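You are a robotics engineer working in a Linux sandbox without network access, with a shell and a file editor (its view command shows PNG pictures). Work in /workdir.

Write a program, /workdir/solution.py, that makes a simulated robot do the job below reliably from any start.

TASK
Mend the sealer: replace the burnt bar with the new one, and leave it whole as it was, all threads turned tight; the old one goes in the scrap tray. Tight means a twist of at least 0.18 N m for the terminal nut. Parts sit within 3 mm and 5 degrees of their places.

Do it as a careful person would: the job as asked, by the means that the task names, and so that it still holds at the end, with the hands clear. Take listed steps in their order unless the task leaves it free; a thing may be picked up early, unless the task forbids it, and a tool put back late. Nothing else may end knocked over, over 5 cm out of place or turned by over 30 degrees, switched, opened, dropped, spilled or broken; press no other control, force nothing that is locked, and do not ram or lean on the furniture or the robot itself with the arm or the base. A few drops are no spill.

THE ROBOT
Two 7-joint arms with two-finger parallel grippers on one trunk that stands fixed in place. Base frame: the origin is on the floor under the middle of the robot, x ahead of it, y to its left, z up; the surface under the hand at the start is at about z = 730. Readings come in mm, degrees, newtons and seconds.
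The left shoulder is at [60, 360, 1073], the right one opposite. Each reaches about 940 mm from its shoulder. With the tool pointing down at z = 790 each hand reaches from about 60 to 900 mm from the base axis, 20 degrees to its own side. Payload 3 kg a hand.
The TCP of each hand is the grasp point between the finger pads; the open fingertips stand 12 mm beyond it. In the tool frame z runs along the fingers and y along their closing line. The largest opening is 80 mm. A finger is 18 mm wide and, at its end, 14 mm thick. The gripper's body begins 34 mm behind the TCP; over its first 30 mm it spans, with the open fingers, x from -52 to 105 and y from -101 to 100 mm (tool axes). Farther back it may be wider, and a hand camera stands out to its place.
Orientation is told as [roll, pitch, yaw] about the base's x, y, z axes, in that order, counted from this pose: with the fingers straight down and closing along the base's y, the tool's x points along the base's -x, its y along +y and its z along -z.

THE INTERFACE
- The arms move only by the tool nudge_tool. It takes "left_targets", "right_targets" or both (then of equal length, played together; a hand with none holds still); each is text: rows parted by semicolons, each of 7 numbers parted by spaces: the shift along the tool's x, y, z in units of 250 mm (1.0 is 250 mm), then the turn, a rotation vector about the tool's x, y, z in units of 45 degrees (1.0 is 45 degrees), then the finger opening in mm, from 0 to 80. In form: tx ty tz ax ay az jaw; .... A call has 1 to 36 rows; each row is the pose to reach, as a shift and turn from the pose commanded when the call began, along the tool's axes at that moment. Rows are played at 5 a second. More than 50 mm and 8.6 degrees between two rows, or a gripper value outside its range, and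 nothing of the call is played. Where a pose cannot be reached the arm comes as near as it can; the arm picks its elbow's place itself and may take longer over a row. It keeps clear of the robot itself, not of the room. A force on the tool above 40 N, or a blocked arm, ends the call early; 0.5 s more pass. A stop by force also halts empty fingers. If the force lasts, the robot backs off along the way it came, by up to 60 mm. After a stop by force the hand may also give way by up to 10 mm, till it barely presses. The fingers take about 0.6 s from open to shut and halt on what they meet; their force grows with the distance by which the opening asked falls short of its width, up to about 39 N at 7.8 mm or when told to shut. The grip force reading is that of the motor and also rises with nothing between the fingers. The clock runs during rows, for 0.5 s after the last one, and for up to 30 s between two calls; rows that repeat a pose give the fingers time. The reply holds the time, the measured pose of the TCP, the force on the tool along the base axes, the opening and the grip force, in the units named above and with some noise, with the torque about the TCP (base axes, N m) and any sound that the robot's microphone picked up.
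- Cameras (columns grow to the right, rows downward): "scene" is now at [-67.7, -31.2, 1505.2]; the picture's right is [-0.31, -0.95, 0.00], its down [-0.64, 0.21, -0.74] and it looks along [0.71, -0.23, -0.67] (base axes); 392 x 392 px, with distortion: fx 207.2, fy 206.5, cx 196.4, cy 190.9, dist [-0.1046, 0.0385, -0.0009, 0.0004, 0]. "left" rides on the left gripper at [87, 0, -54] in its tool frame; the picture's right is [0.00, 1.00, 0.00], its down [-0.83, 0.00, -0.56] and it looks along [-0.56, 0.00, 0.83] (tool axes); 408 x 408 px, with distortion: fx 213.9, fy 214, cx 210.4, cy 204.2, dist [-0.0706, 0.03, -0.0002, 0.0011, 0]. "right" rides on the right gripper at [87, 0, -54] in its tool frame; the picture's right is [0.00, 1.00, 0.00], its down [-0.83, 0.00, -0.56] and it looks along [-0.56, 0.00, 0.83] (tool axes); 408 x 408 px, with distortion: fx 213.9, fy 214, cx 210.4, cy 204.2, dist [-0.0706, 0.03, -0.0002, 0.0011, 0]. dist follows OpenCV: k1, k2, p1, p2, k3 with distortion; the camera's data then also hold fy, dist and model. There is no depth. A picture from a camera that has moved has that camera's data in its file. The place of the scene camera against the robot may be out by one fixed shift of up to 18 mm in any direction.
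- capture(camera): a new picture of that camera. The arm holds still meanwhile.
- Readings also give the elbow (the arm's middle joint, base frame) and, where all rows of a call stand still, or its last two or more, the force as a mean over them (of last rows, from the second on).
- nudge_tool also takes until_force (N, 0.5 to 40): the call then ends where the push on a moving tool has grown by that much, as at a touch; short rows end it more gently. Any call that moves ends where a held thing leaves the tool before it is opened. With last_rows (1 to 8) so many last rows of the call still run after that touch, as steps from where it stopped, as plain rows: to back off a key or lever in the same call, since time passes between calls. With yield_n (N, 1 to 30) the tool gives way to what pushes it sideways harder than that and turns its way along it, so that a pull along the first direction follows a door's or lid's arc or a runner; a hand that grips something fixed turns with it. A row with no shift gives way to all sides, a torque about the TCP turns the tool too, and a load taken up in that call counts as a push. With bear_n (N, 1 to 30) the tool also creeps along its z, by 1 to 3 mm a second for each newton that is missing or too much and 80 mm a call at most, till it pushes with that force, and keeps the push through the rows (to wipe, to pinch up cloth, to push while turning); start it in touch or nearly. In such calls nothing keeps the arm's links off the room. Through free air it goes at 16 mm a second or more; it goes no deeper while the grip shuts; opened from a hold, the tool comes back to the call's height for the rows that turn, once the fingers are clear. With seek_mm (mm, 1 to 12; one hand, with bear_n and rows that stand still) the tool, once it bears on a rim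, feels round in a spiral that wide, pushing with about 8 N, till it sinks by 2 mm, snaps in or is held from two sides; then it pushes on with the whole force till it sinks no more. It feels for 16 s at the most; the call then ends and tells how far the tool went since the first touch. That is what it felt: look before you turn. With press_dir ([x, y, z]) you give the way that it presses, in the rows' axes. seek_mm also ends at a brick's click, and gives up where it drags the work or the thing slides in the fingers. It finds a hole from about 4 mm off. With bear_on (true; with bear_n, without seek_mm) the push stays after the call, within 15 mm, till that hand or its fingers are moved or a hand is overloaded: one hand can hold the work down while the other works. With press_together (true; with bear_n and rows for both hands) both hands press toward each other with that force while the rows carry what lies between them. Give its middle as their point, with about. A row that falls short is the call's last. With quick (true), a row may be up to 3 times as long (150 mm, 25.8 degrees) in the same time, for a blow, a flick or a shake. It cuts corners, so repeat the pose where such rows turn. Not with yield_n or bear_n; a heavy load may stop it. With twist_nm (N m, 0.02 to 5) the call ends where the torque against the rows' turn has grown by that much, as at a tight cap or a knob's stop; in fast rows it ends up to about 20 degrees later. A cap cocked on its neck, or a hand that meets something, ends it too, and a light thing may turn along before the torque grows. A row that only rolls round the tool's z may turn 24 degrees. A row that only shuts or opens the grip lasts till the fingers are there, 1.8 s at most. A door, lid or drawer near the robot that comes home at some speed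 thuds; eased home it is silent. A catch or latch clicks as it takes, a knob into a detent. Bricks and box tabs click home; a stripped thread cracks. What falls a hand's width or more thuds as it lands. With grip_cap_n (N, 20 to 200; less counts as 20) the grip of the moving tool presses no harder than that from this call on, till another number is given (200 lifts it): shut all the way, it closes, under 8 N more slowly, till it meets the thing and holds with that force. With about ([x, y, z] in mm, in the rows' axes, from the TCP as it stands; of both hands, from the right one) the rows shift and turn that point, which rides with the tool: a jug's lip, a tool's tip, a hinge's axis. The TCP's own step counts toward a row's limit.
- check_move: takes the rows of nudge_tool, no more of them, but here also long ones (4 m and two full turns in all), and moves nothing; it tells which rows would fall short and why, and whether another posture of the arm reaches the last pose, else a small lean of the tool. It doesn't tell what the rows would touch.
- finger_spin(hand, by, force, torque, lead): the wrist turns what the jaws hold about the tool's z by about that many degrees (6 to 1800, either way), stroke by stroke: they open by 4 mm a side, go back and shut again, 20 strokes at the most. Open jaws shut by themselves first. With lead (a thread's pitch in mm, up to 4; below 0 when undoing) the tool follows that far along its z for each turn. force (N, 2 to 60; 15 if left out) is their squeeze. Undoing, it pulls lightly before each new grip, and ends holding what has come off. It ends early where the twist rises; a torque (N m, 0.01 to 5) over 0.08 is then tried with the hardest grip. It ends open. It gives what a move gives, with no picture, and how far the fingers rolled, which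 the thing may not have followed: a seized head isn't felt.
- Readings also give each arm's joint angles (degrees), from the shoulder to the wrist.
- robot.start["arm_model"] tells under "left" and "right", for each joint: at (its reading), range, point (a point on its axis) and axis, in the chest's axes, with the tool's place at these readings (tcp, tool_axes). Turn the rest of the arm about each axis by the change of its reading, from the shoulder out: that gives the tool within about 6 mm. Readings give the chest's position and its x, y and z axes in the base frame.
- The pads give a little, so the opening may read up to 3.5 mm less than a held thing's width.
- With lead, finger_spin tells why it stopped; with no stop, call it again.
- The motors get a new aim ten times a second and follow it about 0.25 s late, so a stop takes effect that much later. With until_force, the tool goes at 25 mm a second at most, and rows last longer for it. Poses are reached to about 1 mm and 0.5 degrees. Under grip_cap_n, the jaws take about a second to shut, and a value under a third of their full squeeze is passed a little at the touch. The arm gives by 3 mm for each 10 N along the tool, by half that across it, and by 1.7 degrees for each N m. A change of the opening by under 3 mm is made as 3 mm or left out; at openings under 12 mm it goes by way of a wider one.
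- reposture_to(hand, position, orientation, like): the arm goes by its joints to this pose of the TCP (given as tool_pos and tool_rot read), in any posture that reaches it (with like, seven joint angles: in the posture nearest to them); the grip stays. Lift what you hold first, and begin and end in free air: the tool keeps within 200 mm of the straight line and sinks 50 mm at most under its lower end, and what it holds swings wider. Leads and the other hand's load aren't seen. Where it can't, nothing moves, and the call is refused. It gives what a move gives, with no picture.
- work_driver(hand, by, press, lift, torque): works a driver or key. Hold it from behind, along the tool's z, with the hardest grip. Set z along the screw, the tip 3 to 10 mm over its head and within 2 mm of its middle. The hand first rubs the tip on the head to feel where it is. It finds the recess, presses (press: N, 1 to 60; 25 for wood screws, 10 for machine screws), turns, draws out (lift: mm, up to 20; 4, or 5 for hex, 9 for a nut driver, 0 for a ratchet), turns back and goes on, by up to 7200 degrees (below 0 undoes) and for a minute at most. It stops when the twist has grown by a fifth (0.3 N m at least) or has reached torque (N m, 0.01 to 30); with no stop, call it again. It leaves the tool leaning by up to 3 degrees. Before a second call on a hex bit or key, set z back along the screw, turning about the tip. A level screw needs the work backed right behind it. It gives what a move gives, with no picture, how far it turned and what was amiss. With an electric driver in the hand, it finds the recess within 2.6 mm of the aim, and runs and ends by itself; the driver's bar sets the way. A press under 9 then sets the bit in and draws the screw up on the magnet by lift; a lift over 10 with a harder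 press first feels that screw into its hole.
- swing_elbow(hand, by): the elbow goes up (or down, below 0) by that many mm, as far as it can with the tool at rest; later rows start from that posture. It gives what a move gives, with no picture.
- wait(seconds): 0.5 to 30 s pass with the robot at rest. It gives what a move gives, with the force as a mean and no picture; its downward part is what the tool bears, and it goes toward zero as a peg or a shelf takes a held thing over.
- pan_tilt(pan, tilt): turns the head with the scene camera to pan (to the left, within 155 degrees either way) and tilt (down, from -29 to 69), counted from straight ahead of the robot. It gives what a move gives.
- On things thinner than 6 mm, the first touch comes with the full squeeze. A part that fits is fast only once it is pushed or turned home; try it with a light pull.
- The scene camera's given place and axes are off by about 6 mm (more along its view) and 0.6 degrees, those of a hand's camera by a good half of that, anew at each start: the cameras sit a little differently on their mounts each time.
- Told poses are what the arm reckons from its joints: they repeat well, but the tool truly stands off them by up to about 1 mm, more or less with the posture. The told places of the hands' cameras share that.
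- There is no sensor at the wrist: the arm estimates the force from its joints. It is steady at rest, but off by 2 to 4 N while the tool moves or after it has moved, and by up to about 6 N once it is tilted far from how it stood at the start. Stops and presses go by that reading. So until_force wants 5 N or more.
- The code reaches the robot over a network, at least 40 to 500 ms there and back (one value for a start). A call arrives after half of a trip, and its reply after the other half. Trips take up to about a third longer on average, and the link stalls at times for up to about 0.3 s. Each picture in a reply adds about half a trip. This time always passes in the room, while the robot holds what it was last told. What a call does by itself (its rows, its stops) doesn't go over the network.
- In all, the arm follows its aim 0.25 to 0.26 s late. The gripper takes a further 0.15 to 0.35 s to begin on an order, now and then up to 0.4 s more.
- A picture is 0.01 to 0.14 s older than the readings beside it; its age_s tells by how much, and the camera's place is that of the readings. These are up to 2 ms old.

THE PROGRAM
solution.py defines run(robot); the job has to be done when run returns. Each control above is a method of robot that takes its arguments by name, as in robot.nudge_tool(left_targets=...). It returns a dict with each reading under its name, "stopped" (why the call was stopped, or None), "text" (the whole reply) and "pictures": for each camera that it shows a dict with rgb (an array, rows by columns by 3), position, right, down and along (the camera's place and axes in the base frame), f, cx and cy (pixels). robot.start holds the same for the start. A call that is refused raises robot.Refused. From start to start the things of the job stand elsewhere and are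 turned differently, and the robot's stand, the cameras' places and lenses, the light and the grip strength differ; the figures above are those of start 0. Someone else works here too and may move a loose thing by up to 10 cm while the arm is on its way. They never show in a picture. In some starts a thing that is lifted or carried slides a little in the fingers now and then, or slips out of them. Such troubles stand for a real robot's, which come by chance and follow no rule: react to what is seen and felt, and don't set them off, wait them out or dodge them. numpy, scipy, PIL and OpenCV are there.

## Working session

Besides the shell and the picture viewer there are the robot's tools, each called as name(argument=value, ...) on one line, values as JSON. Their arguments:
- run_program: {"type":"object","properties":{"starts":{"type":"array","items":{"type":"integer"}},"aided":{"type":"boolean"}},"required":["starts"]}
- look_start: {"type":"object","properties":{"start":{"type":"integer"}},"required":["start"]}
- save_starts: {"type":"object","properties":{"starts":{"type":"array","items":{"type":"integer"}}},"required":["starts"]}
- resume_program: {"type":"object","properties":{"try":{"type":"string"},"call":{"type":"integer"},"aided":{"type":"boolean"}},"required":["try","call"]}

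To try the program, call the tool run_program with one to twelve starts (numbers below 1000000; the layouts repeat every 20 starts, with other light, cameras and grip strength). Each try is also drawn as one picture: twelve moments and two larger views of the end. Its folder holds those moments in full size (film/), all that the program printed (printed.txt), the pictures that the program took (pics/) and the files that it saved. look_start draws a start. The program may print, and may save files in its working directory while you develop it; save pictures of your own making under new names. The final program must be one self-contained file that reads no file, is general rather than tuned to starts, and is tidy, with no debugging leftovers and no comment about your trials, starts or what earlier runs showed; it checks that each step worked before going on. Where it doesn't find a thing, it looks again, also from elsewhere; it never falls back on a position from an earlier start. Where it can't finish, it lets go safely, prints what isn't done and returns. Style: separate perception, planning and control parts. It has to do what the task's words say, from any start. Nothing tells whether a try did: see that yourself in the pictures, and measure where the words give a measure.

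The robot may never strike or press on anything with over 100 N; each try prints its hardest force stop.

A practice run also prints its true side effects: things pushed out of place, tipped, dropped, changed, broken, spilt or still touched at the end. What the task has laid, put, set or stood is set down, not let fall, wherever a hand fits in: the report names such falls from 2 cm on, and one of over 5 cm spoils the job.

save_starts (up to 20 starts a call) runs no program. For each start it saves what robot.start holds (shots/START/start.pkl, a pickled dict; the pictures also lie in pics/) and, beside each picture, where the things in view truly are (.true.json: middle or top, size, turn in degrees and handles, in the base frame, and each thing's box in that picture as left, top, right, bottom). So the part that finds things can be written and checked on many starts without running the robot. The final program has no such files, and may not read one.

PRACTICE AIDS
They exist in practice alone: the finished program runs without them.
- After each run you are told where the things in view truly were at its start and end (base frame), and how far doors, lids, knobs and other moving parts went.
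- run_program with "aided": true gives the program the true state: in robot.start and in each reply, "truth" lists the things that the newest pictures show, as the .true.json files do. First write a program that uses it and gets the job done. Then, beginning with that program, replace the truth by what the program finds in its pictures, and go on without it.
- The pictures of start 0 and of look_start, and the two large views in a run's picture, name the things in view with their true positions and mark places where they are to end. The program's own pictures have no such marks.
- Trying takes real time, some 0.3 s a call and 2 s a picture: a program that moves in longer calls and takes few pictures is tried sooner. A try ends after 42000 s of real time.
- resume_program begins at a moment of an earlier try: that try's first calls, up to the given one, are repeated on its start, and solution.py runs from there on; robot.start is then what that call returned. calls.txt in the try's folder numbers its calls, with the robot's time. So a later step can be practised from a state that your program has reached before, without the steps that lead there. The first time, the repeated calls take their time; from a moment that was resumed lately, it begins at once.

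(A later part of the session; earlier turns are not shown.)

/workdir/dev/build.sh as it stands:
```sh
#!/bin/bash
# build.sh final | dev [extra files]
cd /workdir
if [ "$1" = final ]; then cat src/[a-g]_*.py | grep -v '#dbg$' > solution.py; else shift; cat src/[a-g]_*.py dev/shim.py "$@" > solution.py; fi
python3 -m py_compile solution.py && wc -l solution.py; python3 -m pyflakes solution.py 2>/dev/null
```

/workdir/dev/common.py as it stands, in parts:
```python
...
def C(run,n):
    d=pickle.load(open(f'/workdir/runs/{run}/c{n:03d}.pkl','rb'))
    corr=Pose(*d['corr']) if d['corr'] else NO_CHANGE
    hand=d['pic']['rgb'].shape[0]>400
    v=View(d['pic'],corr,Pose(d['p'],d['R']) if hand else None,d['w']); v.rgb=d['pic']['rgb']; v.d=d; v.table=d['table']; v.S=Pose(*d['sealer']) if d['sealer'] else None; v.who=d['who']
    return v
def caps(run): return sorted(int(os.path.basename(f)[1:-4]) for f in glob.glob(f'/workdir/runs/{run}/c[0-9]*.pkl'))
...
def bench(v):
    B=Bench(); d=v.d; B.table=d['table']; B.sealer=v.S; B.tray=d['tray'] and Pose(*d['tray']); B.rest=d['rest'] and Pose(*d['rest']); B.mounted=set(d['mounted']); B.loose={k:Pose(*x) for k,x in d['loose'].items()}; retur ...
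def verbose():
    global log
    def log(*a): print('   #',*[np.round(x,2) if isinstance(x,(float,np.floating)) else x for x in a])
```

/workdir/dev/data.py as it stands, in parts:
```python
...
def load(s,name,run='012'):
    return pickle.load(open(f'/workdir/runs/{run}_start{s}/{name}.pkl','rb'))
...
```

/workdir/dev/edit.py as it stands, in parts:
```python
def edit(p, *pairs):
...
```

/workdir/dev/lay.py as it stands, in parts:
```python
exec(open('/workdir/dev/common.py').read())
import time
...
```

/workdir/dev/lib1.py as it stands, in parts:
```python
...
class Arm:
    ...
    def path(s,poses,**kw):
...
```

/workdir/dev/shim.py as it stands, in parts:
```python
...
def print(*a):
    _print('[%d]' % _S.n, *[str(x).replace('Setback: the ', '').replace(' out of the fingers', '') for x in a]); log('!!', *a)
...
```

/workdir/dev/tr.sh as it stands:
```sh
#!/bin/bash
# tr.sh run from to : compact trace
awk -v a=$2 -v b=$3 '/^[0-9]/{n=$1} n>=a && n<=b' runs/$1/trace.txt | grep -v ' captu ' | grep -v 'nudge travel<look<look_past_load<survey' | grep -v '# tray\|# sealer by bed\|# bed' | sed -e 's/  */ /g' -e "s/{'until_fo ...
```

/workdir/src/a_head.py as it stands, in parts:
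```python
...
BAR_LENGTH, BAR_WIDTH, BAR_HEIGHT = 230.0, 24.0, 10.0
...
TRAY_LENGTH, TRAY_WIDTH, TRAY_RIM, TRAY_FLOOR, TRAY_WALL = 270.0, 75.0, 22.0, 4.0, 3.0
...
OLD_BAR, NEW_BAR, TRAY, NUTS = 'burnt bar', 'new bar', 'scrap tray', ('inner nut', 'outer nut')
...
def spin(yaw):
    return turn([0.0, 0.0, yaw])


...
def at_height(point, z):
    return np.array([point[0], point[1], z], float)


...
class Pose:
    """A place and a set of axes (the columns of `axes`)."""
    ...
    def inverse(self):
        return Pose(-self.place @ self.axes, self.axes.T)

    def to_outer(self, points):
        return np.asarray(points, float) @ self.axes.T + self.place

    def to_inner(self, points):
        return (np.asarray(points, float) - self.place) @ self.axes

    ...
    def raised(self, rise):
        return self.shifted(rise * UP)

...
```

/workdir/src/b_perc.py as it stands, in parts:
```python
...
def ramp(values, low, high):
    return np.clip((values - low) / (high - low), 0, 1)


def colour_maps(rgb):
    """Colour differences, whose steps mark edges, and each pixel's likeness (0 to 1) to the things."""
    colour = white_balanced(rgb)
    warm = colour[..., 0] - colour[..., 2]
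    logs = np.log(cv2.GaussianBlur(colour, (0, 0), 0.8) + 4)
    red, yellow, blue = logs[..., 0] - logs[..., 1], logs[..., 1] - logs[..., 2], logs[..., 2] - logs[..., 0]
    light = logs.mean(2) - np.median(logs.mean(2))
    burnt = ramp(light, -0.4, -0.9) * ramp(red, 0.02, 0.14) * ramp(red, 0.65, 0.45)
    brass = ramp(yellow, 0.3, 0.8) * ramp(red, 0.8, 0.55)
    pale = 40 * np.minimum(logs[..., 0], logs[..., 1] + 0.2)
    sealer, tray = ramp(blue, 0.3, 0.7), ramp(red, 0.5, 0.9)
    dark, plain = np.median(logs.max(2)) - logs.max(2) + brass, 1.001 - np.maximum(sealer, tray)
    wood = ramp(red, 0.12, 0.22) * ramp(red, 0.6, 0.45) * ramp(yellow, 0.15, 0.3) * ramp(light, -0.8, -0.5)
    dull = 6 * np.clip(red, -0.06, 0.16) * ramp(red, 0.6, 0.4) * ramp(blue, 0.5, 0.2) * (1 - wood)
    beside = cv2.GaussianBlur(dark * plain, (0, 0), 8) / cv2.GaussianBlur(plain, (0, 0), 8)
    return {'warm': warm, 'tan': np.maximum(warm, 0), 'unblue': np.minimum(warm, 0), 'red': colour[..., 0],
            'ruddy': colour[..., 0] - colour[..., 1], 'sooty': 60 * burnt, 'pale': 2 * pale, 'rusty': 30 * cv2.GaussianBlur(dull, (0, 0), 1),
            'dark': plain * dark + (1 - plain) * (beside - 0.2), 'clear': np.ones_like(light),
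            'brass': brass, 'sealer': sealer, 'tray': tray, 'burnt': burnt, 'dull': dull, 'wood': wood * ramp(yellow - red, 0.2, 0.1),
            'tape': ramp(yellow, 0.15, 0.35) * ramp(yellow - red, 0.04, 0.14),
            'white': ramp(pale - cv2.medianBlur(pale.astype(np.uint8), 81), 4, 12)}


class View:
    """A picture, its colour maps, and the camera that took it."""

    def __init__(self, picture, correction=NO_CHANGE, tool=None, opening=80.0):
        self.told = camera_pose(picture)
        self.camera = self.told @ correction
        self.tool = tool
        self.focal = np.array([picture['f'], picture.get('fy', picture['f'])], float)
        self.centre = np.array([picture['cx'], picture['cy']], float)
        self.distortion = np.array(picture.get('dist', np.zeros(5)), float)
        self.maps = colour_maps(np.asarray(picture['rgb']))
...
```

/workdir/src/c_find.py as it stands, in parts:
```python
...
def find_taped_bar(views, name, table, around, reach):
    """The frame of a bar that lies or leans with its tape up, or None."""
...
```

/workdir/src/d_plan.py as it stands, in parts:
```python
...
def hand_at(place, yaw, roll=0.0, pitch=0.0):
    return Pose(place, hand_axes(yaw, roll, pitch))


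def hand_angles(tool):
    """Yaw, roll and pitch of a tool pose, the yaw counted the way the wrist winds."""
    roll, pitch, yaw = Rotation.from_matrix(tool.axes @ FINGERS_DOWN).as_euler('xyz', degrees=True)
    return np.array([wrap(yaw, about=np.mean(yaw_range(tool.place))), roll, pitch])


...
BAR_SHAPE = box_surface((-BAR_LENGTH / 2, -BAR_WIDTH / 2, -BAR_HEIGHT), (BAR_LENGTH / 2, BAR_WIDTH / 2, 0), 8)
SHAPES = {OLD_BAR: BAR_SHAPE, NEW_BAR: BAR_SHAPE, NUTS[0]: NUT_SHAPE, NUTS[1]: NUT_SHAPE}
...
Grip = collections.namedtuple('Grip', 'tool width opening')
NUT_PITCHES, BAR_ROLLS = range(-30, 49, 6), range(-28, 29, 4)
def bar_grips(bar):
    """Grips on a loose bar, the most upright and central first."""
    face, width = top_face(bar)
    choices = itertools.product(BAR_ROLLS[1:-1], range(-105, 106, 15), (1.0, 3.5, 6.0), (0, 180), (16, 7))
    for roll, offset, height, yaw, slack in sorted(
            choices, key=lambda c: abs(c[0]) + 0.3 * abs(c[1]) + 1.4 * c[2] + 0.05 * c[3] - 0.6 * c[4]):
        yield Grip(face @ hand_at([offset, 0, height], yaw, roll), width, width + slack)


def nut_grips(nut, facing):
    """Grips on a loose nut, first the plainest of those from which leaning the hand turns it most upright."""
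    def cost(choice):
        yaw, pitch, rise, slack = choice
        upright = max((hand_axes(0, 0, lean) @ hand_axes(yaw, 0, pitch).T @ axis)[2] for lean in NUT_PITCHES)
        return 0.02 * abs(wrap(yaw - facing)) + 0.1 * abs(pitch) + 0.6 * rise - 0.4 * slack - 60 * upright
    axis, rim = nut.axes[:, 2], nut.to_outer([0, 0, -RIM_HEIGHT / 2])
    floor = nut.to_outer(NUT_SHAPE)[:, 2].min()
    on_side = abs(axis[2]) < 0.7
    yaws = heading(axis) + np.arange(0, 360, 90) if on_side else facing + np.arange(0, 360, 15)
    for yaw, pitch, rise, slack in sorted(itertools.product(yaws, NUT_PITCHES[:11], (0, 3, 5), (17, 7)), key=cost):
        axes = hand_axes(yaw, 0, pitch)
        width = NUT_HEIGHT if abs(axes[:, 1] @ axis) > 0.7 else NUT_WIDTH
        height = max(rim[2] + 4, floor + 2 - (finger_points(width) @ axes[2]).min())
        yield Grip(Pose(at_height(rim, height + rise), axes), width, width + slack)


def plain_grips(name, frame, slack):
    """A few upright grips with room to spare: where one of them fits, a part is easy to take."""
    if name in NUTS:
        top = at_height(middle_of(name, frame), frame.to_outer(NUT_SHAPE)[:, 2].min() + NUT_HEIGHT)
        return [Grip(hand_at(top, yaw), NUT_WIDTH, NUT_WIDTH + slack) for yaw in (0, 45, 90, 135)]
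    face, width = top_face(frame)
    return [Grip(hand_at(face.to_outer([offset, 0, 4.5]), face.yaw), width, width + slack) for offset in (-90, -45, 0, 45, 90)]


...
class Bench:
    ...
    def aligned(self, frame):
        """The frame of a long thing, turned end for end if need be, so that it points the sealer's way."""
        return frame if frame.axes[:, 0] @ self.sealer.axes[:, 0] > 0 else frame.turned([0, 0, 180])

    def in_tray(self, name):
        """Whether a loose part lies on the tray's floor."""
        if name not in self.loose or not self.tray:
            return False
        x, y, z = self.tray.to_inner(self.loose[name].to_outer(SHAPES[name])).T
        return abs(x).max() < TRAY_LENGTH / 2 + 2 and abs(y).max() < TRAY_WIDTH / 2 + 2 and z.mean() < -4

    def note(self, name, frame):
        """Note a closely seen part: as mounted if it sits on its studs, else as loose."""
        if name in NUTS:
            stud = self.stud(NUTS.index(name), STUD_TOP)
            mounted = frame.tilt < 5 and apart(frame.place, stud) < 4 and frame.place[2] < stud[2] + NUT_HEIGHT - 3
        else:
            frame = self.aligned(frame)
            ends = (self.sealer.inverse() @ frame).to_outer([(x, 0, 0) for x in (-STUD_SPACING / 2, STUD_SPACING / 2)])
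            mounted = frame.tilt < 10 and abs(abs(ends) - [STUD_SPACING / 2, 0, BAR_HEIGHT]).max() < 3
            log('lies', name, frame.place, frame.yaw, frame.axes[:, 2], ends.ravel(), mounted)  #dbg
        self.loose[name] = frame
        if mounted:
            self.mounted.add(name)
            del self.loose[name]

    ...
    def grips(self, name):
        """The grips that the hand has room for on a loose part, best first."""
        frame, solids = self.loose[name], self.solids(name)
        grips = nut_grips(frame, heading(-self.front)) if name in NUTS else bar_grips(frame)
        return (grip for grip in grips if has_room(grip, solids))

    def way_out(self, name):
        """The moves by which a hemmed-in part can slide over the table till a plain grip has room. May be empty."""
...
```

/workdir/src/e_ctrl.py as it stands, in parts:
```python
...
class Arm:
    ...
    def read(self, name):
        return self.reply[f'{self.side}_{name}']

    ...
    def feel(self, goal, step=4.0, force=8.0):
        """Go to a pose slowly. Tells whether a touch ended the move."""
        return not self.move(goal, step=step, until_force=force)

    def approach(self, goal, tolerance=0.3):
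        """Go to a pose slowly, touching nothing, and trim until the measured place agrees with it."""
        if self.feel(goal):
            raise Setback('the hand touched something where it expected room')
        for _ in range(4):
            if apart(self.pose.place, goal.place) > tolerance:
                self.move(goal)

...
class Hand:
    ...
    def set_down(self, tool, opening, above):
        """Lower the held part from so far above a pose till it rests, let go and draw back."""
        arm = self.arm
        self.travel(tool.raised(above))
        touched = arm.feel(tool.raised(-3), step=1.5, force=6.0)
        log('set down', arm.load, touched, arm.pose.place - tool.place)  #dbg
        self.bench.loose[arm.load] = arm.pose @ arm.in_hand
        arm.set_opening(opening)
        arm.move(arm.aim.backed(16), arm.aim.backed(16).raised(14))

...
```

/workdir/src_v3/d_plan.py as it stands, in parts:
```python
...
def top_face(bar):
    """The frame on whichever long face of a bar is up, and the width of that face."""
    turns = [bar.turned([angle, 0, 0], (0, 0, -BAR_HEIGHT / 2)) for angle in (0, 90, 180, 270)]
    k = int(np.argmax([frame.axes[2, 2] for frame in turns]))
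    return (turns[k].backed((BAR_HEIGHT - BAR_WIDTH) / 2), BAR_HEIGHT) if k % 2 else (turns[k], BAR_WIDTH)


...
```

```bash
cd /workdir && dev/tr.sh 033_start48 485 545 220 | head -50; awk '/^[0-9]/{ if (match($0,/F \[[^]]*\]/)) { s=substr($0,RSTART+3,RLENGTH-4); split(s,a,","); f=sqrt(a[1]^2+a[2]^2+a[3]^2); if (f>14) print f, substr($0,1,200)} }' runs/033_start48/trace.txt | head; grep -n -i 'force\b.*N\|blocked' runs/033_start48/calls.txt | head
```

```text
485 1140.3 travel<look<_looks<_look_at_nut [417.4, -342.9, 775.8] [-0.1, -0.1, 59.9] F [0.9, -0.8, -1.7] w 80.0 j [-34.8, 6.6] e-44 ['stops so far: 1, the hardest at 61 N']
487 1143.0 travel<look<_looks<_look_at_nut [417.4, -343.5, 775.1] [0.0, -0.1, -0.8] F [1.5, 0.2, -1.2] w 80.0 j [-14.8, 4.5] e-16 ['stops so far: 1, the hardest at 61 N']
 # nut inner nut [ 417.47 -343.85 730.7 ] ([ 417.4 -345.41 745.54] [0. 0. 1.])
 # grip ([ 417.4 -345.41 744.54] [-0.21 0. 0. ] 27.00 44.00) True
489 1145.5 travel<take<pick_up<fetch [417.1, -345.2, 772.5] [-0.1, -0.2, 0.0] F [-0.1, -1.0, -0.7] w 44.0 j [-15.4, 4.0] e-17 ['stops so far: 1, the hardest at 61 N']
490 1147.7 feel<approach<take<pick_up uf8.0 [417.3, -345.3, 744.4] [-0.1, -0.1, 0.0] F [0.6, 0.5, -1.0] w 44.0 j [-16.7, -0.8] e-12 ['stops so far: 1, the hardest at 61 N']
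491 1149.7 set_opening<grip<take<pick_up [417.3, -345.5, 744.6] [0.0, 0.1, -0.5] F [1.0, -0.9, -0.6] w 26.2 j [-16.5, -0.3] e-13 ['stops so far: 1, the hardest at 61 N']
492 1151.2 feel<take<pick_up<fetch uf10.0 [416.9, -345.8, 756.6] [0.0, 0.1, -0.5] F [0.4, -0.1, -2.1] w 26.2 j [-16.2, 1.7] e-15 ['stops so far: 1, the hardest at 61 N']
 # INJECT (fit_nut inner nut) 27
493 1158.8 travel<look<set_nut_on_stud<fit_nut [623.2, -268.2, 848.6] [-0.1, 0.2, -39.7] F [0.8, -0.1, -1.6] w 0.0 j [-9.4, 34.3] e-29 ['stops so far: 1, the hardest at 61 N']
 # !! Setback: the inner nut slipped out of the fingers.
494 1160.3 set_opening<draw_back<clear_hands<_experiment [623.2, -268.2, 848.7] [-0.1, 0.2, -39.7] F [0.8, -0.1, -1.6] w 8.0 j [-9.4, 34.3] e-29 ['stops so far: 1, the hardest at 61 N']
495 1162.4 feel<draw_back<clear_hands<_experiment uf12.0 [622.8, -268.3, 873.8] [-0.1, 0.2, -39.7] F [0.8, 2.0, -3.4] w 8.0 j [-8.0, 37.1] e-25 ['stops so far: 1, the hardest at 61 N']
 # bar burnt bar [0.82 0.72 0.48] ([ 561.51 -362.01 741.67] 86.63 0.18) [0.98 0.96]
 # rest [ 476.45 -139.04 742.7 ] 93.31
 # guesses ((0.34 [ 629.33 -247.19 745.7 ] 0.00) (0.43 [ 564.83 -329.69 745.7 ] 0.00) (0.37 [ 561.83 -320.69 762.7 ] 0.00) (0.33 [ 680.33 -217.19 813.7 ] 0.00))
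502 1179.1 travel<look<_looks<_look_at_nut [629.2, -247.5, 875.9] [0.0, -0.3, 89.9] F [0.8, 0.1, -1.4] w 80.0 j [-23.3, 40.2] e-77 ['stops so far: 1, the hardest at 61 N']
504 1187.6 travel<look<_looks<_look_at_nut [519.3, -246.5, 875.7] [-0.2, 0.1, -90.4] F [-0.4, 1.1, -2.1] w 80.0 j [-4.8, 30.0] e-15 ['stops so far: 1, the hardest at 61 N']
505 1190.9 travel<look<_looks<_look_at_nut [629.4, -247.5, 875.4] [-0.2, 0.1, -90.2] F [0.2, 1.7, -0.4] w 80.0 j [-10.7, 38.4] e-35 ['stops so far: 1, the hardest at 61 N']
507 1192.8 travel<look<_looks<_look_at_nut [629.6, -247.7, 835.2] [0.0, -0.1, -59.9] F [2.3, 0.4, -1.2] w 80.0 j [-18.5, 34.5] e-54 ['stops so far: 1, the hardest at 61 N']
 # match 0.22 [ 623.63 -246.76 744.5 ] [ 0.94 -0.34 0. ]
 # nut inner nut [ 629.33 -247.19 730.7 ] None
 # bar burnt bar [0.8 0.68 0.48] ([ 561.51 -361.79 742.03] 86.93 1.15) [0.9 0.95]
 # rest [ 474.45 -139.04 742.7 ] 93.31
 # guesses ((0.34 [ 629.33 -248.69 745.7 ] 0.00) (0.41 [ 564.83 -328.19 745.7 ] 0.00) (0.32 [ 558.83 -320.69 762.7 ] 0.00) (0.27 [ 678.83 -217.19 813.7 ] 0.00))
515 1218.0 travel<look<_looks<_look_at_nut [558.9, -299.0, 804.2] [0.2, 0.8, -28.4] F [2.2, -0.4, -2.1] w 80.0 j [-28.1, 26.1] e-78 ['stops so far: 1, the hardest at 61 N']
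516 1219.3 travel<look<_looks<_look_at_nut [564.6, -328.2, 786.1] [-0.1, 0.1, -30.3] F [1.2, 2.1, -1.6] w 80.0 j [-32.3, 24.5] e-80 ['stops so far: 1, the hardest at 61 N']
518 1222.6 travel<look<_looks<_look_at_nut [564.3, -327.7, 906.6] [0.2, -0.2, -60.4] F [1.8, 0.9, -2.6] w 80.0 j [-8.9, 36.1] e-29 ['stops so far: 1, the hardest at 61 N']
520 1225.7 travel<look<_looks<_look_at_nut [564.8, -328.1, 786.7] [-0.3, 0.0, -0.2] F [0.6, -0.6, 0.1] w 80.0 j [-36.5, 25.5] e-91 ['stops so far: 1, the hardest at 61 N']
 # match 0.16 [ 570.83 -327.44 741.7 ] [ 0. 0. -1.]
 # nut inner nut [ 564.83 -328.19 741.7 ] None
522 1235.9 travel<look<_looks<_look_at_nut [624.6, -217.0, 849.6] [0.1, 0.3, -90.2] F [1.7, 0.9, -0.3] w 80.0 j [-12.3, 35.3] e-39 ['stops so far: 1, the hardest at 61 N']
523 1238.0 travel<look<_looks<_look_at_nut [679.1, -217.7, 850.1] [0.1, 0.0, -90.2] F [-0.2, 0.4, -3.2] w 80.0 j [-12.7, 40.8] e-38 ['stops so far: 1, the hardest at 61 N']
525 1239.9 travel<look<_looks<_look_at_nut [678.9, -217.6, 850.2] [0.0, -0.2, -60.0] F [2.7, 0.3, -2.3] w 80.0 j [-18.3, 41.6] e-55 ['stops so far: 1, the hardest at 61 N']
527 1248.5 travel<look<_looks<_look_at_nut [645.7, -216.7, 849.3] [0.1, 0.0, 59.6] F [1.0, 0.7, -1.5] w 80.0 j [-34.2, 42.8] e-108 ['stops so far: 1, the hardest at 61 N']
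528 1250.2 travel<look<_looks<_look_at_nut [678.6, -217.1, 849.6] [0.0, 0.0, 59.5] F [0.1, 1.0, -1.5] w 80.0 j [-34.2, 46.1] e-105 ['stops so far: 1, the hardest at 61 N']
 # match 0.00 [ 648.08 -219.44 818.5 ] [-1. 0. 0.]
 # nut inner nut [ 678.83 -217.19 804.7 ] None
 # bar burnt bar [0.78 0.66 0.41] ([ 562.1 -362.05 741.44] 87.05 1.16) [0.92 0.89]
 # rest [ 476.45 -139.04 742.7 ] 93.31
 # guesses ((0.32 [ 630.83 -245.69 745.7 ] 0.00) (0.42 [ 566.33 -328.19 745.7 ] 0.00) (0.32 [ 560.33 -322.19 762.7 ] 0.00) (0.25 [ 680.33 -217.19 813.7 ] 0.00))
 # nut inner nut [ 629.33 -286.19 730.7 ] None
536 1276.4 travel<look<_looks<_look_at_nut [566.2, -289.2, 832.2] [-0.1, -0.2, -30.3] F [-0.1, 0.8, -0.6] w 80.0 j [-28.0, 29.6] e-77 ['stops so far: 1, the hardest at 61 N']
537 1278.0 travel<look<_looks<_look_at_nut [566.5, -289.4, 786.7] [0.0, -0.3, -30.3] F [1.8, 1.3, 1.1] w 80.0 j [-34.5, 25.1] e-85 ['stops so far: 1, the hardest at 61 N']
539 1279.8 travel<look<_looks<_look_at_nut [566.6, -289.3, 785.4] [-0.1, 0.0, -60.3] F [1.2, -1.1, -2.1] w 80.0 j [-28.8, 24.0] e-72 ['stops so far: 1, the hardest at 61 N']
541 1282.5 travel<look<_looks<_look_at_nut [566.3, -289.6, 785.6] [-0.1, -0.1, -0.1] F [0.7, -0.1, -0.5] w 80.0 j [-41.1, 27.4] e-106 ['stops so far: 1, the hardest at 61 N']
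 # match 0.12 [ 568.55 -316.19 757.72] [ 0.6 -0.5 0.63]
 # nut inner nut [ 566.33 -289.19 740.7 ] None
 # nut inner nut [ 717.83 -271.19 790.7 ] None
 # !! Setback: the inner nut was not found.
```

```bash
cd /workdir && n=$(grep -m1 'stops so far' runs/033_start48/trace.txt | cut -d' ' -f1); echo $n; dev/tr.sh 033_start48 $((n-14)) $((n+3)) 260 | sed "s/\['stops so far.*//"
```

```text
266
 # bar new bar [0.79 0.77 0.54] ([ 589.64 -140.04 750.53] 92.22 6.72) [1. 1.]
 # bar burnt bar [0.81 0.71 0.47] ([ 561.75 -362.38 741.4 ] 86.52 0.97) [0.83 0.96]
 # rest [ 476.45 -139.04 742.7 ] 93.31
257 748.6 travel<look<_looks<_look_at_bar [562.5, -166.4, 818.4] [-0.3, 0.3, 92.3] F [0.4, 0.7, 0.1] w 79.5 j [-61.3, 47.0] e-194 
259 750.7 travel<look<_looks<_look_at_bar [618.5, -163.8, 828.6] [0.0, -0.2, 92.1] F [0.0, 0.9, -1.2] w 79.5 j [-57.7, 51.5] e-185 
 # taped [ 590.61 -138.75 753.83] 92.02 [0. 0.12 0.99] [1. 0.99] 0.99
 # lies new bar [ 590.61 -138.75 753.83] 92.02 [0. 0.12 0.99] [-93.76 93.21 -28.8 104.62 100.98 -52.94] False
 # grip ([ 590.63 -138.33 757.31] [92.02 -7.48 6.93] 24.00 40.00) False
261 754.6 travel<take<pick_up<fetch [586.9, -135.7, 784.5] [-7.3, 7.0, 91.9] F [0.6, -0.5, -1.2] w 39.5 j [-71.8, 47.0] e-166 
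262 756.8 feel<approach<take<pick_up uf8.0 [590.6, -138.0, 757.4] [-7.3, 7.0, 91.9] F [0.2, 0.1, -1.5] w 39.5 j [-75.2, 46.2] e-168 
263 758.3 set_opening<grip<take<pick_up [590.6, -138.0, 757.5] [-7.3, 7.0, 91.9] F [0.7, 0.6, -1.5] w 23.8 j [-75.2, 46.2] e-168 
264 759.8 feel<take<pick_up<fetch uf10.0 [590.7, -138.3, 769.2] [-7.3, 7.0, 91.9] F [1.2, -0.1, -1.7] w 23.8 j [-73.8, 46.6] e-167 
265 766.4 travel<set_down<park<pick_up [319.1, -123.7, 760.6] [-3.9, -0.1, 90.1] F [-0.4, 0.0, -2.0] w 23.8 j [-91.5, 30.9] e-199 
266 769.9 feel<set_down<park<pick_up uf6.0 [318.4, -123.2, 744.8] [-4.2, 0.0, 89.8] F [0.4, 1.1, -2.1] w 23.8 j [-95.9, 31.9] e-208 e tool passed its limit at 61 N (the readings are from after the stop) 
 # set down new bar True [ 0.07 -0.38 -0.55]
267 771.4 set_opening<set_down<park<pick_up [318.5, -123.1, 744.8] [-4.2, 0.0, 89.8] F [0.9, 1.5, -0.9] w 37.8 j [-95.9, 31.9] e-208 
268 773.1 set_down<park<pick_up<fetch [317.1, -123.1, 774.5] [-4.2, 0.0, 89.7] F [-1.0, -1.2, -1.7] w 37.8 j [-87.8, 29.7] e-187 
269 780.3 travel<look<measure_sealer<fetch [687.2, -119.5, 858.1] [0.1, 0.0, -85.2] F [-0.6, 0.3, -0.9] w 59.8 j [-20.9, 47.1] e-62 
```

```bash
cd /workdir && grep -H 'passed its limit' runs/*/trace.txt | sed -e 's/  */ /g' | cut -c1-260
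```

```text
runs/015_start19/trace.txt:47 179.2 nudge travel<park_nut [638.6, -179.0, 800.2] [0.0, 0.1, -29.4] F [-0.6, -1.2, 4.0] T 0.16 w 26.4 tool passed its limit at 124 N (the readings are from after the stop) ['stops so far: 1, the hardest at 124 N']
runs/015_start5/trace.txt:50 174.1 nudge travel<park_nut [637.3, -186.0, 800.5] [-0.1, 0.0, -28.8] F [-0.3, 0.6, 0.6] T 0.02 w 26.4 e tool passed its limit at 46 N (the readings are from after the stop) ['stops so far: 1, the hardest at 46 N']
runs/015_start8/trace.txt:53 184.9 nudge travel<park_nut [635.9, -203.3, 799.9] [0.1, 0.0, -27.6] F [-0.7, 0.2, 1.4] T 0.06 w 27.1 e tool passed its limit at 97 N (the readings are from after the stop) ['stops so far: 1, the hardest at 97 N']
runs/015_start9/trace.txt:49 182.9 nudge travel<park_nut [609.0, -235.9, 816.5] [0.2, -0.1, -39.2] F [-0.9, 0.6, 2.0] T 0.05 w 26.3 e tool passed its limit at 40 N (the readings are from after the stop) ['stops so far: 1, the hardest at 40 N']
runs/025_start44/trace.txt:161 366.7 nudge set_opening<grip<take<pick_up [578.3, -248.5, 748.0] [0.1, 0.1, -0.1] F [1.3, -0.1, 1.2] T -0.07 w 14.7 j [3.5, 18.7] e tool passed its limit at 40 N (the readings are from after the stop) ['stops so far: 1, the harde
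runs/025_start44/trace.txt:388 757.3 nudge set_opening<grip<take<pick_up [577.3, -249.4, 747.8] [0.3, 0.1, -0.1] F [1.5, 1.0, 2.2] T -0.04 w 14.7 j [3.5, 18.5] e tool passed its limit at 50 N (the readings are from after the stop) ['stops so far: 2, the hardes
runs/025_start44/trace.txt:514 976.4 nudge set_opening<grip<take<pick_up [578.4, -248.9, 747.9] [0.1, 0.0, -0.3] F [1.1, 0.7, 2.8] T -0.09 w 14.7 j [5.4, 18.6] e tool passed its limit at 40 N (the readings are from after the stop) ['stops so far: 3, the hardes
runs/025_start44/trace.txt:1154 2081.9 nudge set_opening<grip<take<pick_up [578.7, -247.8, 748.5] [-0.2, -0.1, 0.0] F [2.7, -1.0, 1.4] T -0.18 w 14.7 j [4.4, 18.6] e tool passed its limit at 40 N (the readings are from after the stop) ['stops so far: 4, the ha
runs/025_start44/trace.txt:1224 2200.2 nudge set_opening<grip<take<pick_up [577.7, -249.1, 747.7] [-0.2, 0.1, 0.1] F [2.7, -1.7, 1.2] T -0.13 w 14.7 j [5.0, 18.8] e tool passed its limit at 40 N (the readings are from after the stop) ['stops so far: 5, the har
runs/025_start44/trace.txt:1553 2767.0 nudge set_opening<grip<take<pick_up [577.7, -249.8, 747.6] [0.0, 0.1, 0.2] F [1.6, -0.2, 1.4] T -0.04 w 14.7 j [3.5, 18.7] e tool passed its limit at 40 N (the readings are from after the stop) ['stops so far: 6, the hard
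runs/025_start44/trace.txt:1699 3012.3 nudge set_opening<grip<take<pick_up [577.2, -248.7, 748.0] [0.2, 0.1, -0.1] F [0.7, -0.3, 1.6] T -0.14 w 14.7 j [5.4, 18.5] e tool passed its limit at 40 N (the readings are from after the stop) ['stops so far: 7, the har
runs/028_start44/trace.txt:2816 6230.0 nudge set_opening<grip<take<pick_up [340.5, -355.9, 756.4] [10.9, -3.8, 89.3] F [-1.2, -1.6, 3.8] T -0.2 w 26.6 j [87.4, 58.8] e tool passed its limit at 48 N (the readings are from after the stop) ['stops so far: 1, the 
runs/028_start44/trace.txt:2896 6418.4 nudge set_opening<grip<take<pick_up [340.1, -354.9, 757.4] [7.9, -3.7, 89.3] F [1.4, -1.0, 0.4] T -0.12 w 34.6 j [91.1, 56.2] e tool passed its limit at 40 N (the readings are from after the stop) ['stops so far: 2, the h
runs/033_start48/trace.txt:266 769.9 nudge feel<set_down<park<pick_up {'until_force': 6.0} [318.4, -123.2, 744.8] [-4.2, 0.0, 89.8] F [0.4, 1.1, -2.1] T 0.02 w 23.8 j [-95.9, 31.9] e-208 e tool passed its limit at 61 N (the readings are from after the stop) ['
```

```bash
cd /workdir && cp -r src src_v5 && cat > /tmp/e1.py <<'E'
import sys; sys.path.insert(0,'/workdir/dev')
from edit import edit
edit('b_perc.py',
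 (("    return {'warm': warm,", "\n\nclass View"),
 """    tape = ramp(yellow, 0.15, 0.35) * ramp(yellow - red, 0.04, 0.14)
    return {'warm': warm, 'tan': np.maximum(warm, 0), 'unblue': np.minimum(warm, 0), 'red': colour[..., 0],
            'ruddy': colour[..., 0] - colour[..., 1], 'sooty': 60 * burnt, 'pale': 2 * pale,
            'rusty': 30 * cv2.GaussianBlur(dull, (0, 0), 1), 'dark': plain * dark + (1 - plain) * (beside - 0.2),
            'brass': brass, 'sealer': sealer, 'tray': tray, 'tape': tape, 'burnt': burnt * (1 - tape), 'dull': dull,
            'wood': wood * ramp(yellow - red, 0.2, 0.1), 'clear': np.ones_like(light),
            'white': ramp(pale - cv2.medianBlur(pale.astype(np.uint8), 81), 4, 12)}
"""))
edit('d_plan.py',
 ("""            frame = self.aligned(frame)
            ends""", """            frame = self.settled(self.aligned(frame))
            ends"""),
 ("""    def in_tray(self, name):""", """    def settled(self, bar):
        \"\"\"A bar's frame, laid exactly on the table if it was seen to lie about so.\"\"\"
        face, width = top_face(bar)
        flat = Pose(at_height(face.place, self.table + BAR_WIDTH + BAR_HEIGHT - width), spin(face.yaw))
        lies_flat = face.tilt < 5 and abs(face.axes[2, 0]) < 0.025 and face.place[2] < flat.place[2] + 2
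        return flat @ face.inverse() @ bar if lies_flat else bar

    def in_tray(self, name):"""))
edit('e_ctrl.py', ("touched = arm.feel(tool.raised(-3), step=1.5, force=6.0)", "arm.approach(tool.raised(8), 1.0)\n        touched = arm.feel(tool.raised(-3), step=1.0, force=6.0)"))
E
python3 /tmp/e1.py && python3 - <<'E'
exec(open('/workdir/dev/lay.py').read())
verbose()
v=C('033_start47',226); B=bench(v); B.note(NEW_BAR,B.loose[NEW_BAR])
g=list(itertools.islice(B.grips(NEW_BAR),5)); print([(x.tool.place,hand_angles(x.tool),x.opening) for x in g])
t=time.time(); mv=B.way_out(NEW_BAR); print(len(mv),time.time()-t)
vs=[C('033_start46',n) for n in (200,202,204)]; B=bench(vs[0])
for name in (OLD_BAR,NEW_BAR): f=find_taped_bar(vs,name,B.table,B.middle,400)
E
```

```text
   # lies new bar [587.8  -97.39 730.9 ] 61.45 [-0.  0. -1.] [-40.46 147.86 -64.   135.69  53.15 -64.  ] False
[(array([ 544.79, -176.45,  746.9 ]), array([61.45, -4.  ,  0.  ]), 40.0), (array([ 537.62, -189.62,  746.9 ]), array([61.45,  0.  ,  0.  ]), 40.0), (array([ 537.62, -189.62,  746.9 ]), array([61.45, -4.  ,  0.  ]), 40.0), (array([ 544.79, -176.45,  746.9 ]), array([61.45, -4.  ,  0.  ]), 31.0), (array([ 537.62, -189.62,  746.9 ]), array([61.45,  0.  ,  0.  ]), 31.0)]
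2 0.015207052230834961
   # bar burnt bar [] None [0. 0.]
   # bar new bar [0.8  0.72 0.52] (array([ 623.25, -139.43,  741.53]), 84.85573643503295, 0.9580748810090353) [1. 1.]
```

```bash
cd /workdir && python3 - <<'E'
exec(open('/workdir/dev/lay.py').read())
for run in ('033_start40','033_start42','033_start48','021_start22'):
    n=caps(run)[-1]; d=pickle.load(open(f'/workdir/runs/{run}/c{n:03d}.pkl','rb'))
    T=d['truth']; T=T['things'] if isinstance(T,dict) else T
    print(run,d['table'],d['loose'].get(OLD_BAR,[0])[0])
    for t in (T or []):
        if 'bar' in t['name'] or 'tray' in t['name']: print('  ',{k:v for k,v in t.items() if k not in('box',)})
E
grep -h '# set down burnt' runs/033*/trace.txt runs/021*/trace.txt | head -20
```

```text
033_start40 729.9 [ 541.45 -353.92  741.62]
   {'name': 'new bar', 'centre': [688.0, -144.0, 799.0], 'size': [230.0, 24.0, 10.0], 'yaw': -90.0, 'tilt': 0, 'foot_top_z': [794.0, 804.0]}
   {'name': 'burnt bar', 'centre': [542.0, -353.0, 739.0], 'size': [230.0, 24.0, 10.0], 'yaw': -76.0, 'tilt': 0, 'foot_top_z': [734.0, 744.0]}
   {'name': 'bar rest', 'centre': [533.0, -28.0, 736.0], 'size': [156.0, 44.0, 12.0], 'yaw': -91.0, 'tilt': 0, 'foot_top_z': [730.0, 742.0]}
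   {'name': 'scrap tray', 'centre': [542.0, -356.0, 741.0], 'size': [270.0, 75.0, 22.0], 'yaw': -76.0, 'tilt': 0, 'foot_top_z': [730.0, 752.0]}
033_start42 730.3 [ 530.5  -328.74  740.45]
   {'name': 'new bar', 'centre': [687.0, -145.0, 799.0], 'size': [230.0, 24.0, 10.0], 'yaw': -90.0, 'tilt': 0, 'foot_top_z': [794.0, 804.0]}
   {'name': 'burnt bar', 'centre': [531.0, -328.0, 739.0], 'size': [230.0, 24.0, 10.0], 'yaw': -89.0, 'tilt': 0, 'foot_top_z': [734.0, 744.0]}
   {'name': 'bar rest', 'centre': [569.0, -56.0, 736.0], 'size': [156.0, 44.0, 12.0], 'yaw': -109.0, 'tilt': 0, 'foot_top_z': [730.0, 742.0]}
   {'name': 'scrap tray', 'centre': [530.0, -330.0, 741.0], 'size': [270.0, 75.0, 22.0], 'yaw': -89.0, 'tilt': 0, 'foot_top_z': [730.0, 752.0]}
033_start48 730.7 [ 562.29 -362.3   740.34]
   {'name': 'new bar', 'centre': [687.0, -144.0, 799.0], 'size': [230.0, 24.0, 10.0], 'yaw': -90.0, 'tilt': 0, 'foot_top_z': [794.0, 804.0]}
   {'name': 'burnt bar', 'centre': [564.0, -360.0, 739.0], 'size': [230.0, 24.0, 10.0], 'yaw': -93.0, 'tilt': 0, 'foot_top_z': [734.0, 744.0]}
   {'name': 'bar rest', 'centre': [477.0, -137.0, 736.0], 'size': [156.0, 44.0, 12.0], 'yaw': -86.0, 'tilt': 0, 'foot_top_z': [730.0, 742.0]}
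   {'name': 'scrap tray', 'centre': [564.0, -352.0, 741.0], 'size': [270.0, 75.0, 22.0], 'yaw': -93.0, 'tilt': 0, 'foot_top_z': [730.0, 752.0]}
021_start22 730.9 [ 530.85 -330.49  743.32]
   {'name': 'new bar', 'centre': [687.0, -146.0, 799.0], 'size': [230.0, 24.0, 10.0], 'yaw': -90.0, 'tilt': 0, 'foot_top_z': [794.0, 804.0]}
   {'name': 'burnt bar', 'centre': [530.0, -331.0, 739.0], 'size': [230.0, 24.0, 10.0], 'yaw': -89.0, 'tilt': 0, 'foot_top_z': [734.0, 744.0]}
   {'name': 'bar rest', 'centre': [568.0, -56.0, 736.0], 'size': [156.0, 44.0, 12.0], 'yaw': -109.0, 'tilt': 0, 'foot_top_z': [730.0, 742.0]}
   {'name': 'scrap tray', 'centre': [530.0, -330.0, 741.0], 'size': [270.0, 75.0, 22.0], 'yaw': -89.0, 'tilt': 0, 'foot_top_z': [730.0, 752.0]}
   # set down burnt bar True [0.23 0.03 1.51]
   # set down burnt bar True [0.12 0.81 3.86]
   # set down burnt bar True [0.4  0.07 1.42]
   # set down burnt bar False [ 0.51 -0.36 -1.78]
   # set down burnt bar True [ 0.71 -0.38  2.64]
   # set down burnt bar True [0.41 0.29 1.96]
   # set down burnt bar True [0.8  0.25 1.32]
   # set down burnt bar True [ 0.07 -0.1  -0.2 ]
   # set down burnt bar True [0.65 1.04 1.76]
   # set down burnt bar True [ 0.1  -0.14  0.81]
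   # set down burnt bar True [ 0.17 -0.3  -0.4 ]
   # set down burnt bar True [0.13 0.66 0.24]
   # set down burnt bar True [ 0.1  -0.2  -1.48]
   # set down burnt bar True [0.16 0.06 0.07]
   # set down burnt bar True [ 0.38 -0.3  -0.3 ]
   # set down burnt bar True [-0.18 -0.79 -0.6 ]
   # set down burnt bar True [0.33 0.16 0.4 ]
   # set down burnt bar True [ 0.58  0.39 -0.42]
   # set down burnt bar True [ 0.13 -0.32 -0.1 ]
   # set down burnt bar True [ 0.24  0.44 -0.1 ]
```

```bash
cd /workdir && cat > /tmp/e1.py <<'E'
import sys; sys.path.insert(0,'/workdir/dev')
from edit import edit
edit('e_ctrl.py', ("arm.approach(tool.raised(8), 1.0)\n        touched", "touched"))
edit('d_plan.py',
 (("    def settled(self, bar):", "    def in_tray"), '''    def over_tray(self, points):
        x, y, _ = self.tray.to_inner(points).T
        return abs(x).max() < TRAY_LENGTH / 2 + 2 and abs(y).max() < TRAY_WIDTH / 2 + 2

    def settled(self, bar):
        """A bar's frame, laid exactly on the table or the tray's floor if it was seen to lie about so."""
        face, width = top_face(bar)
        floor = self.table + TRAY_FLOOR * bool(self.tray and self.over_tray(bar.to_outer(BAR_SHAPE)))
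        flat = Pose(at_height(face.place, floor + BAR_WIDTH + BAR_HEIGHT - width), spin(face.yaw))
        lies_flat = face.tilt < 5 and abs(face.axes[2, 0]) < 0.025 and face.place[2] < flat.place[2] + 2
        return flat @ face.inverse() @ bar if lies_flat else bar

'''),
 ("""        x, y, z = self.tray.to_inner(self.loose[name].to_outer(SHAPES[name])).T
        return abs(x).max() < TRAY_LENGTH / 2 + 2 and abs(y).max() < TRAY_WIDTH / 2 + 2 and z.mean() < -4
""", """        shape = self.loose[name].to_outer(SHAPES[name])
        return self.over_tray(shape) and shape[:, 2].mean() < self.tray.place[2] - 4
"""),
 (('    """Grips on a loose bar, the most', "\n\ndef nut_grips"), '''    """Grips on a loose bar, the most upright and central first. Toward its ends only deep ones will hold."""
    face, width = top_face(bar)
    choices = itertools.product(BAR_ROLLS[1:-1], range(-105, 106, 15), (1.0, 3.5, 6.0), (0, 180), (16, 7))
    for roll, offset, height, yaw, slack in sorted(
            choices, key=lambda c: abs(c[0]) + 0.3 * abs(c[1]) + 1.4 * c[2] + 0.05 * c[3] - 0.6 * c[4]):
        if height < 5 or abs(offset) <= 60:
            yield Grip(face @ hand_at([offset, 0, height], yaw, roll), width, width + slack)
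'''),
 ("face.to_outer([offset, 0, 4.5]), face.yaw), width, width + slack) for offset in (-90, -45, 0, 45, 90)]", "face.to_outer([offset, 0, 4.5]), face.yaw), width, width + slack) for offset in range(-60, 61, 30)]"))
E
python3 /tmp/e1.py && cat /tmp/b4.py && python3 /tmp/b4.py bar 1
```

```text
exec(open('/workdir/dev/lay.py').read())
import sys
rng=np.random.default_rng(int(sys.argv[2])); kind=sys.argv[1]; cnt=collections.Counter(); ims=[]; T=[]
for s in range(20):
  for rep in range(4):
    B=parked(s)
    if kind=='bar':
        name=(OLD_BAR,NEW_BAR)[rep%2]; src=B.tray if name==OLD_BAR else B.rest
        B.loose.pop(name,None)
    else:
        name=NUTS[rep%2]; src=B.loose.pop(name)
    for _ in range(300):
        t=rng.random()
        if kind=='bar':
            p=t*B.sealer.place+(1-t)*src.place+rng.normal(0,18,3); yaw=90+(1-t)*wrap(src.yaw-90,180)+rng.normal(0,6)
            f=Pose(at_height(p,740),spin(yaw))
            if rng.random()<.25: f=f.raised(7).turned([90,0,0],(0,0,-5))
        else:
            p=t*B.stud(rep%2)+(1-t)*src.place+rng.normal(0,25,3); fl=B.floor(p)
            att=list(nut_attitudes(fl)); f=att[rng.choice([0,0,1,rng.integers(2,len(att))])]
            if distances(B.boxes(),f.raised(.6).to_outer(NUT_SHAPE)).min()<0: continue
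        if distances(B.boxes(),f.raised(.6).to_outer(SHAPES[name])).min()>0 and B.in_work_area(f.place): break
    else: continue
    B.loose[name]=f; ex=[(f.to_outer(SHAPES[name]),(255,0,0))]; res='none'; t0=time.time()
    for k in range(4):
        g=next(B.grips(name),None)
        if g: res=f'{k} drags'; break
        d=next(iter(B.drags(name)),None)
        if d is None: break
        B.loose[name]=d[1][-1]@B.loose[name]; ex.append((B.loose[name].to_outer(SHAPES[name]),(0,160,0)))
    T.append(time.time()-t0); cnt[res]+=1
    if res not in('0 drags',) and (res!='1 drags' or len(ims)<8): ims.append(cv2.putText(plot(B,ex).copy(),f'{s} {res}',(5,20),0,.6,(0,0,255)))
print(kind,cnt,max(T)); 
if ims: mont(ims[:16],4,f'v/{kind}.png')
bar Counter({'1 drags': 42, '0 drags': 35, 'none': 2, '2 drags': 1}) 4.893585920333862
```

```bash
cd /workdir && python3 /tmp/b4.py nut 1 && python3 /tmp/b4.py nut 2
```

```text
nut Counter({'0 drags': 68, '1 drags': 10, 'none': 2}) 1.8471522331237793
nut Counter({'0 drags': 76, '1 drags': 3, 'none': 1}) 1.4467225074768066
```

View /workdir/v/nut.png

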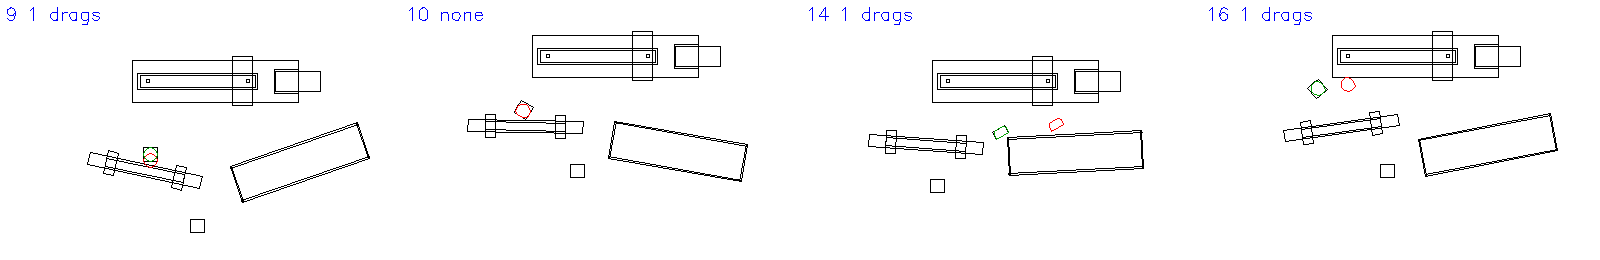

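```bash
cd /workdir && dev/build.sh dev
```

```text
1850 solution.py
```

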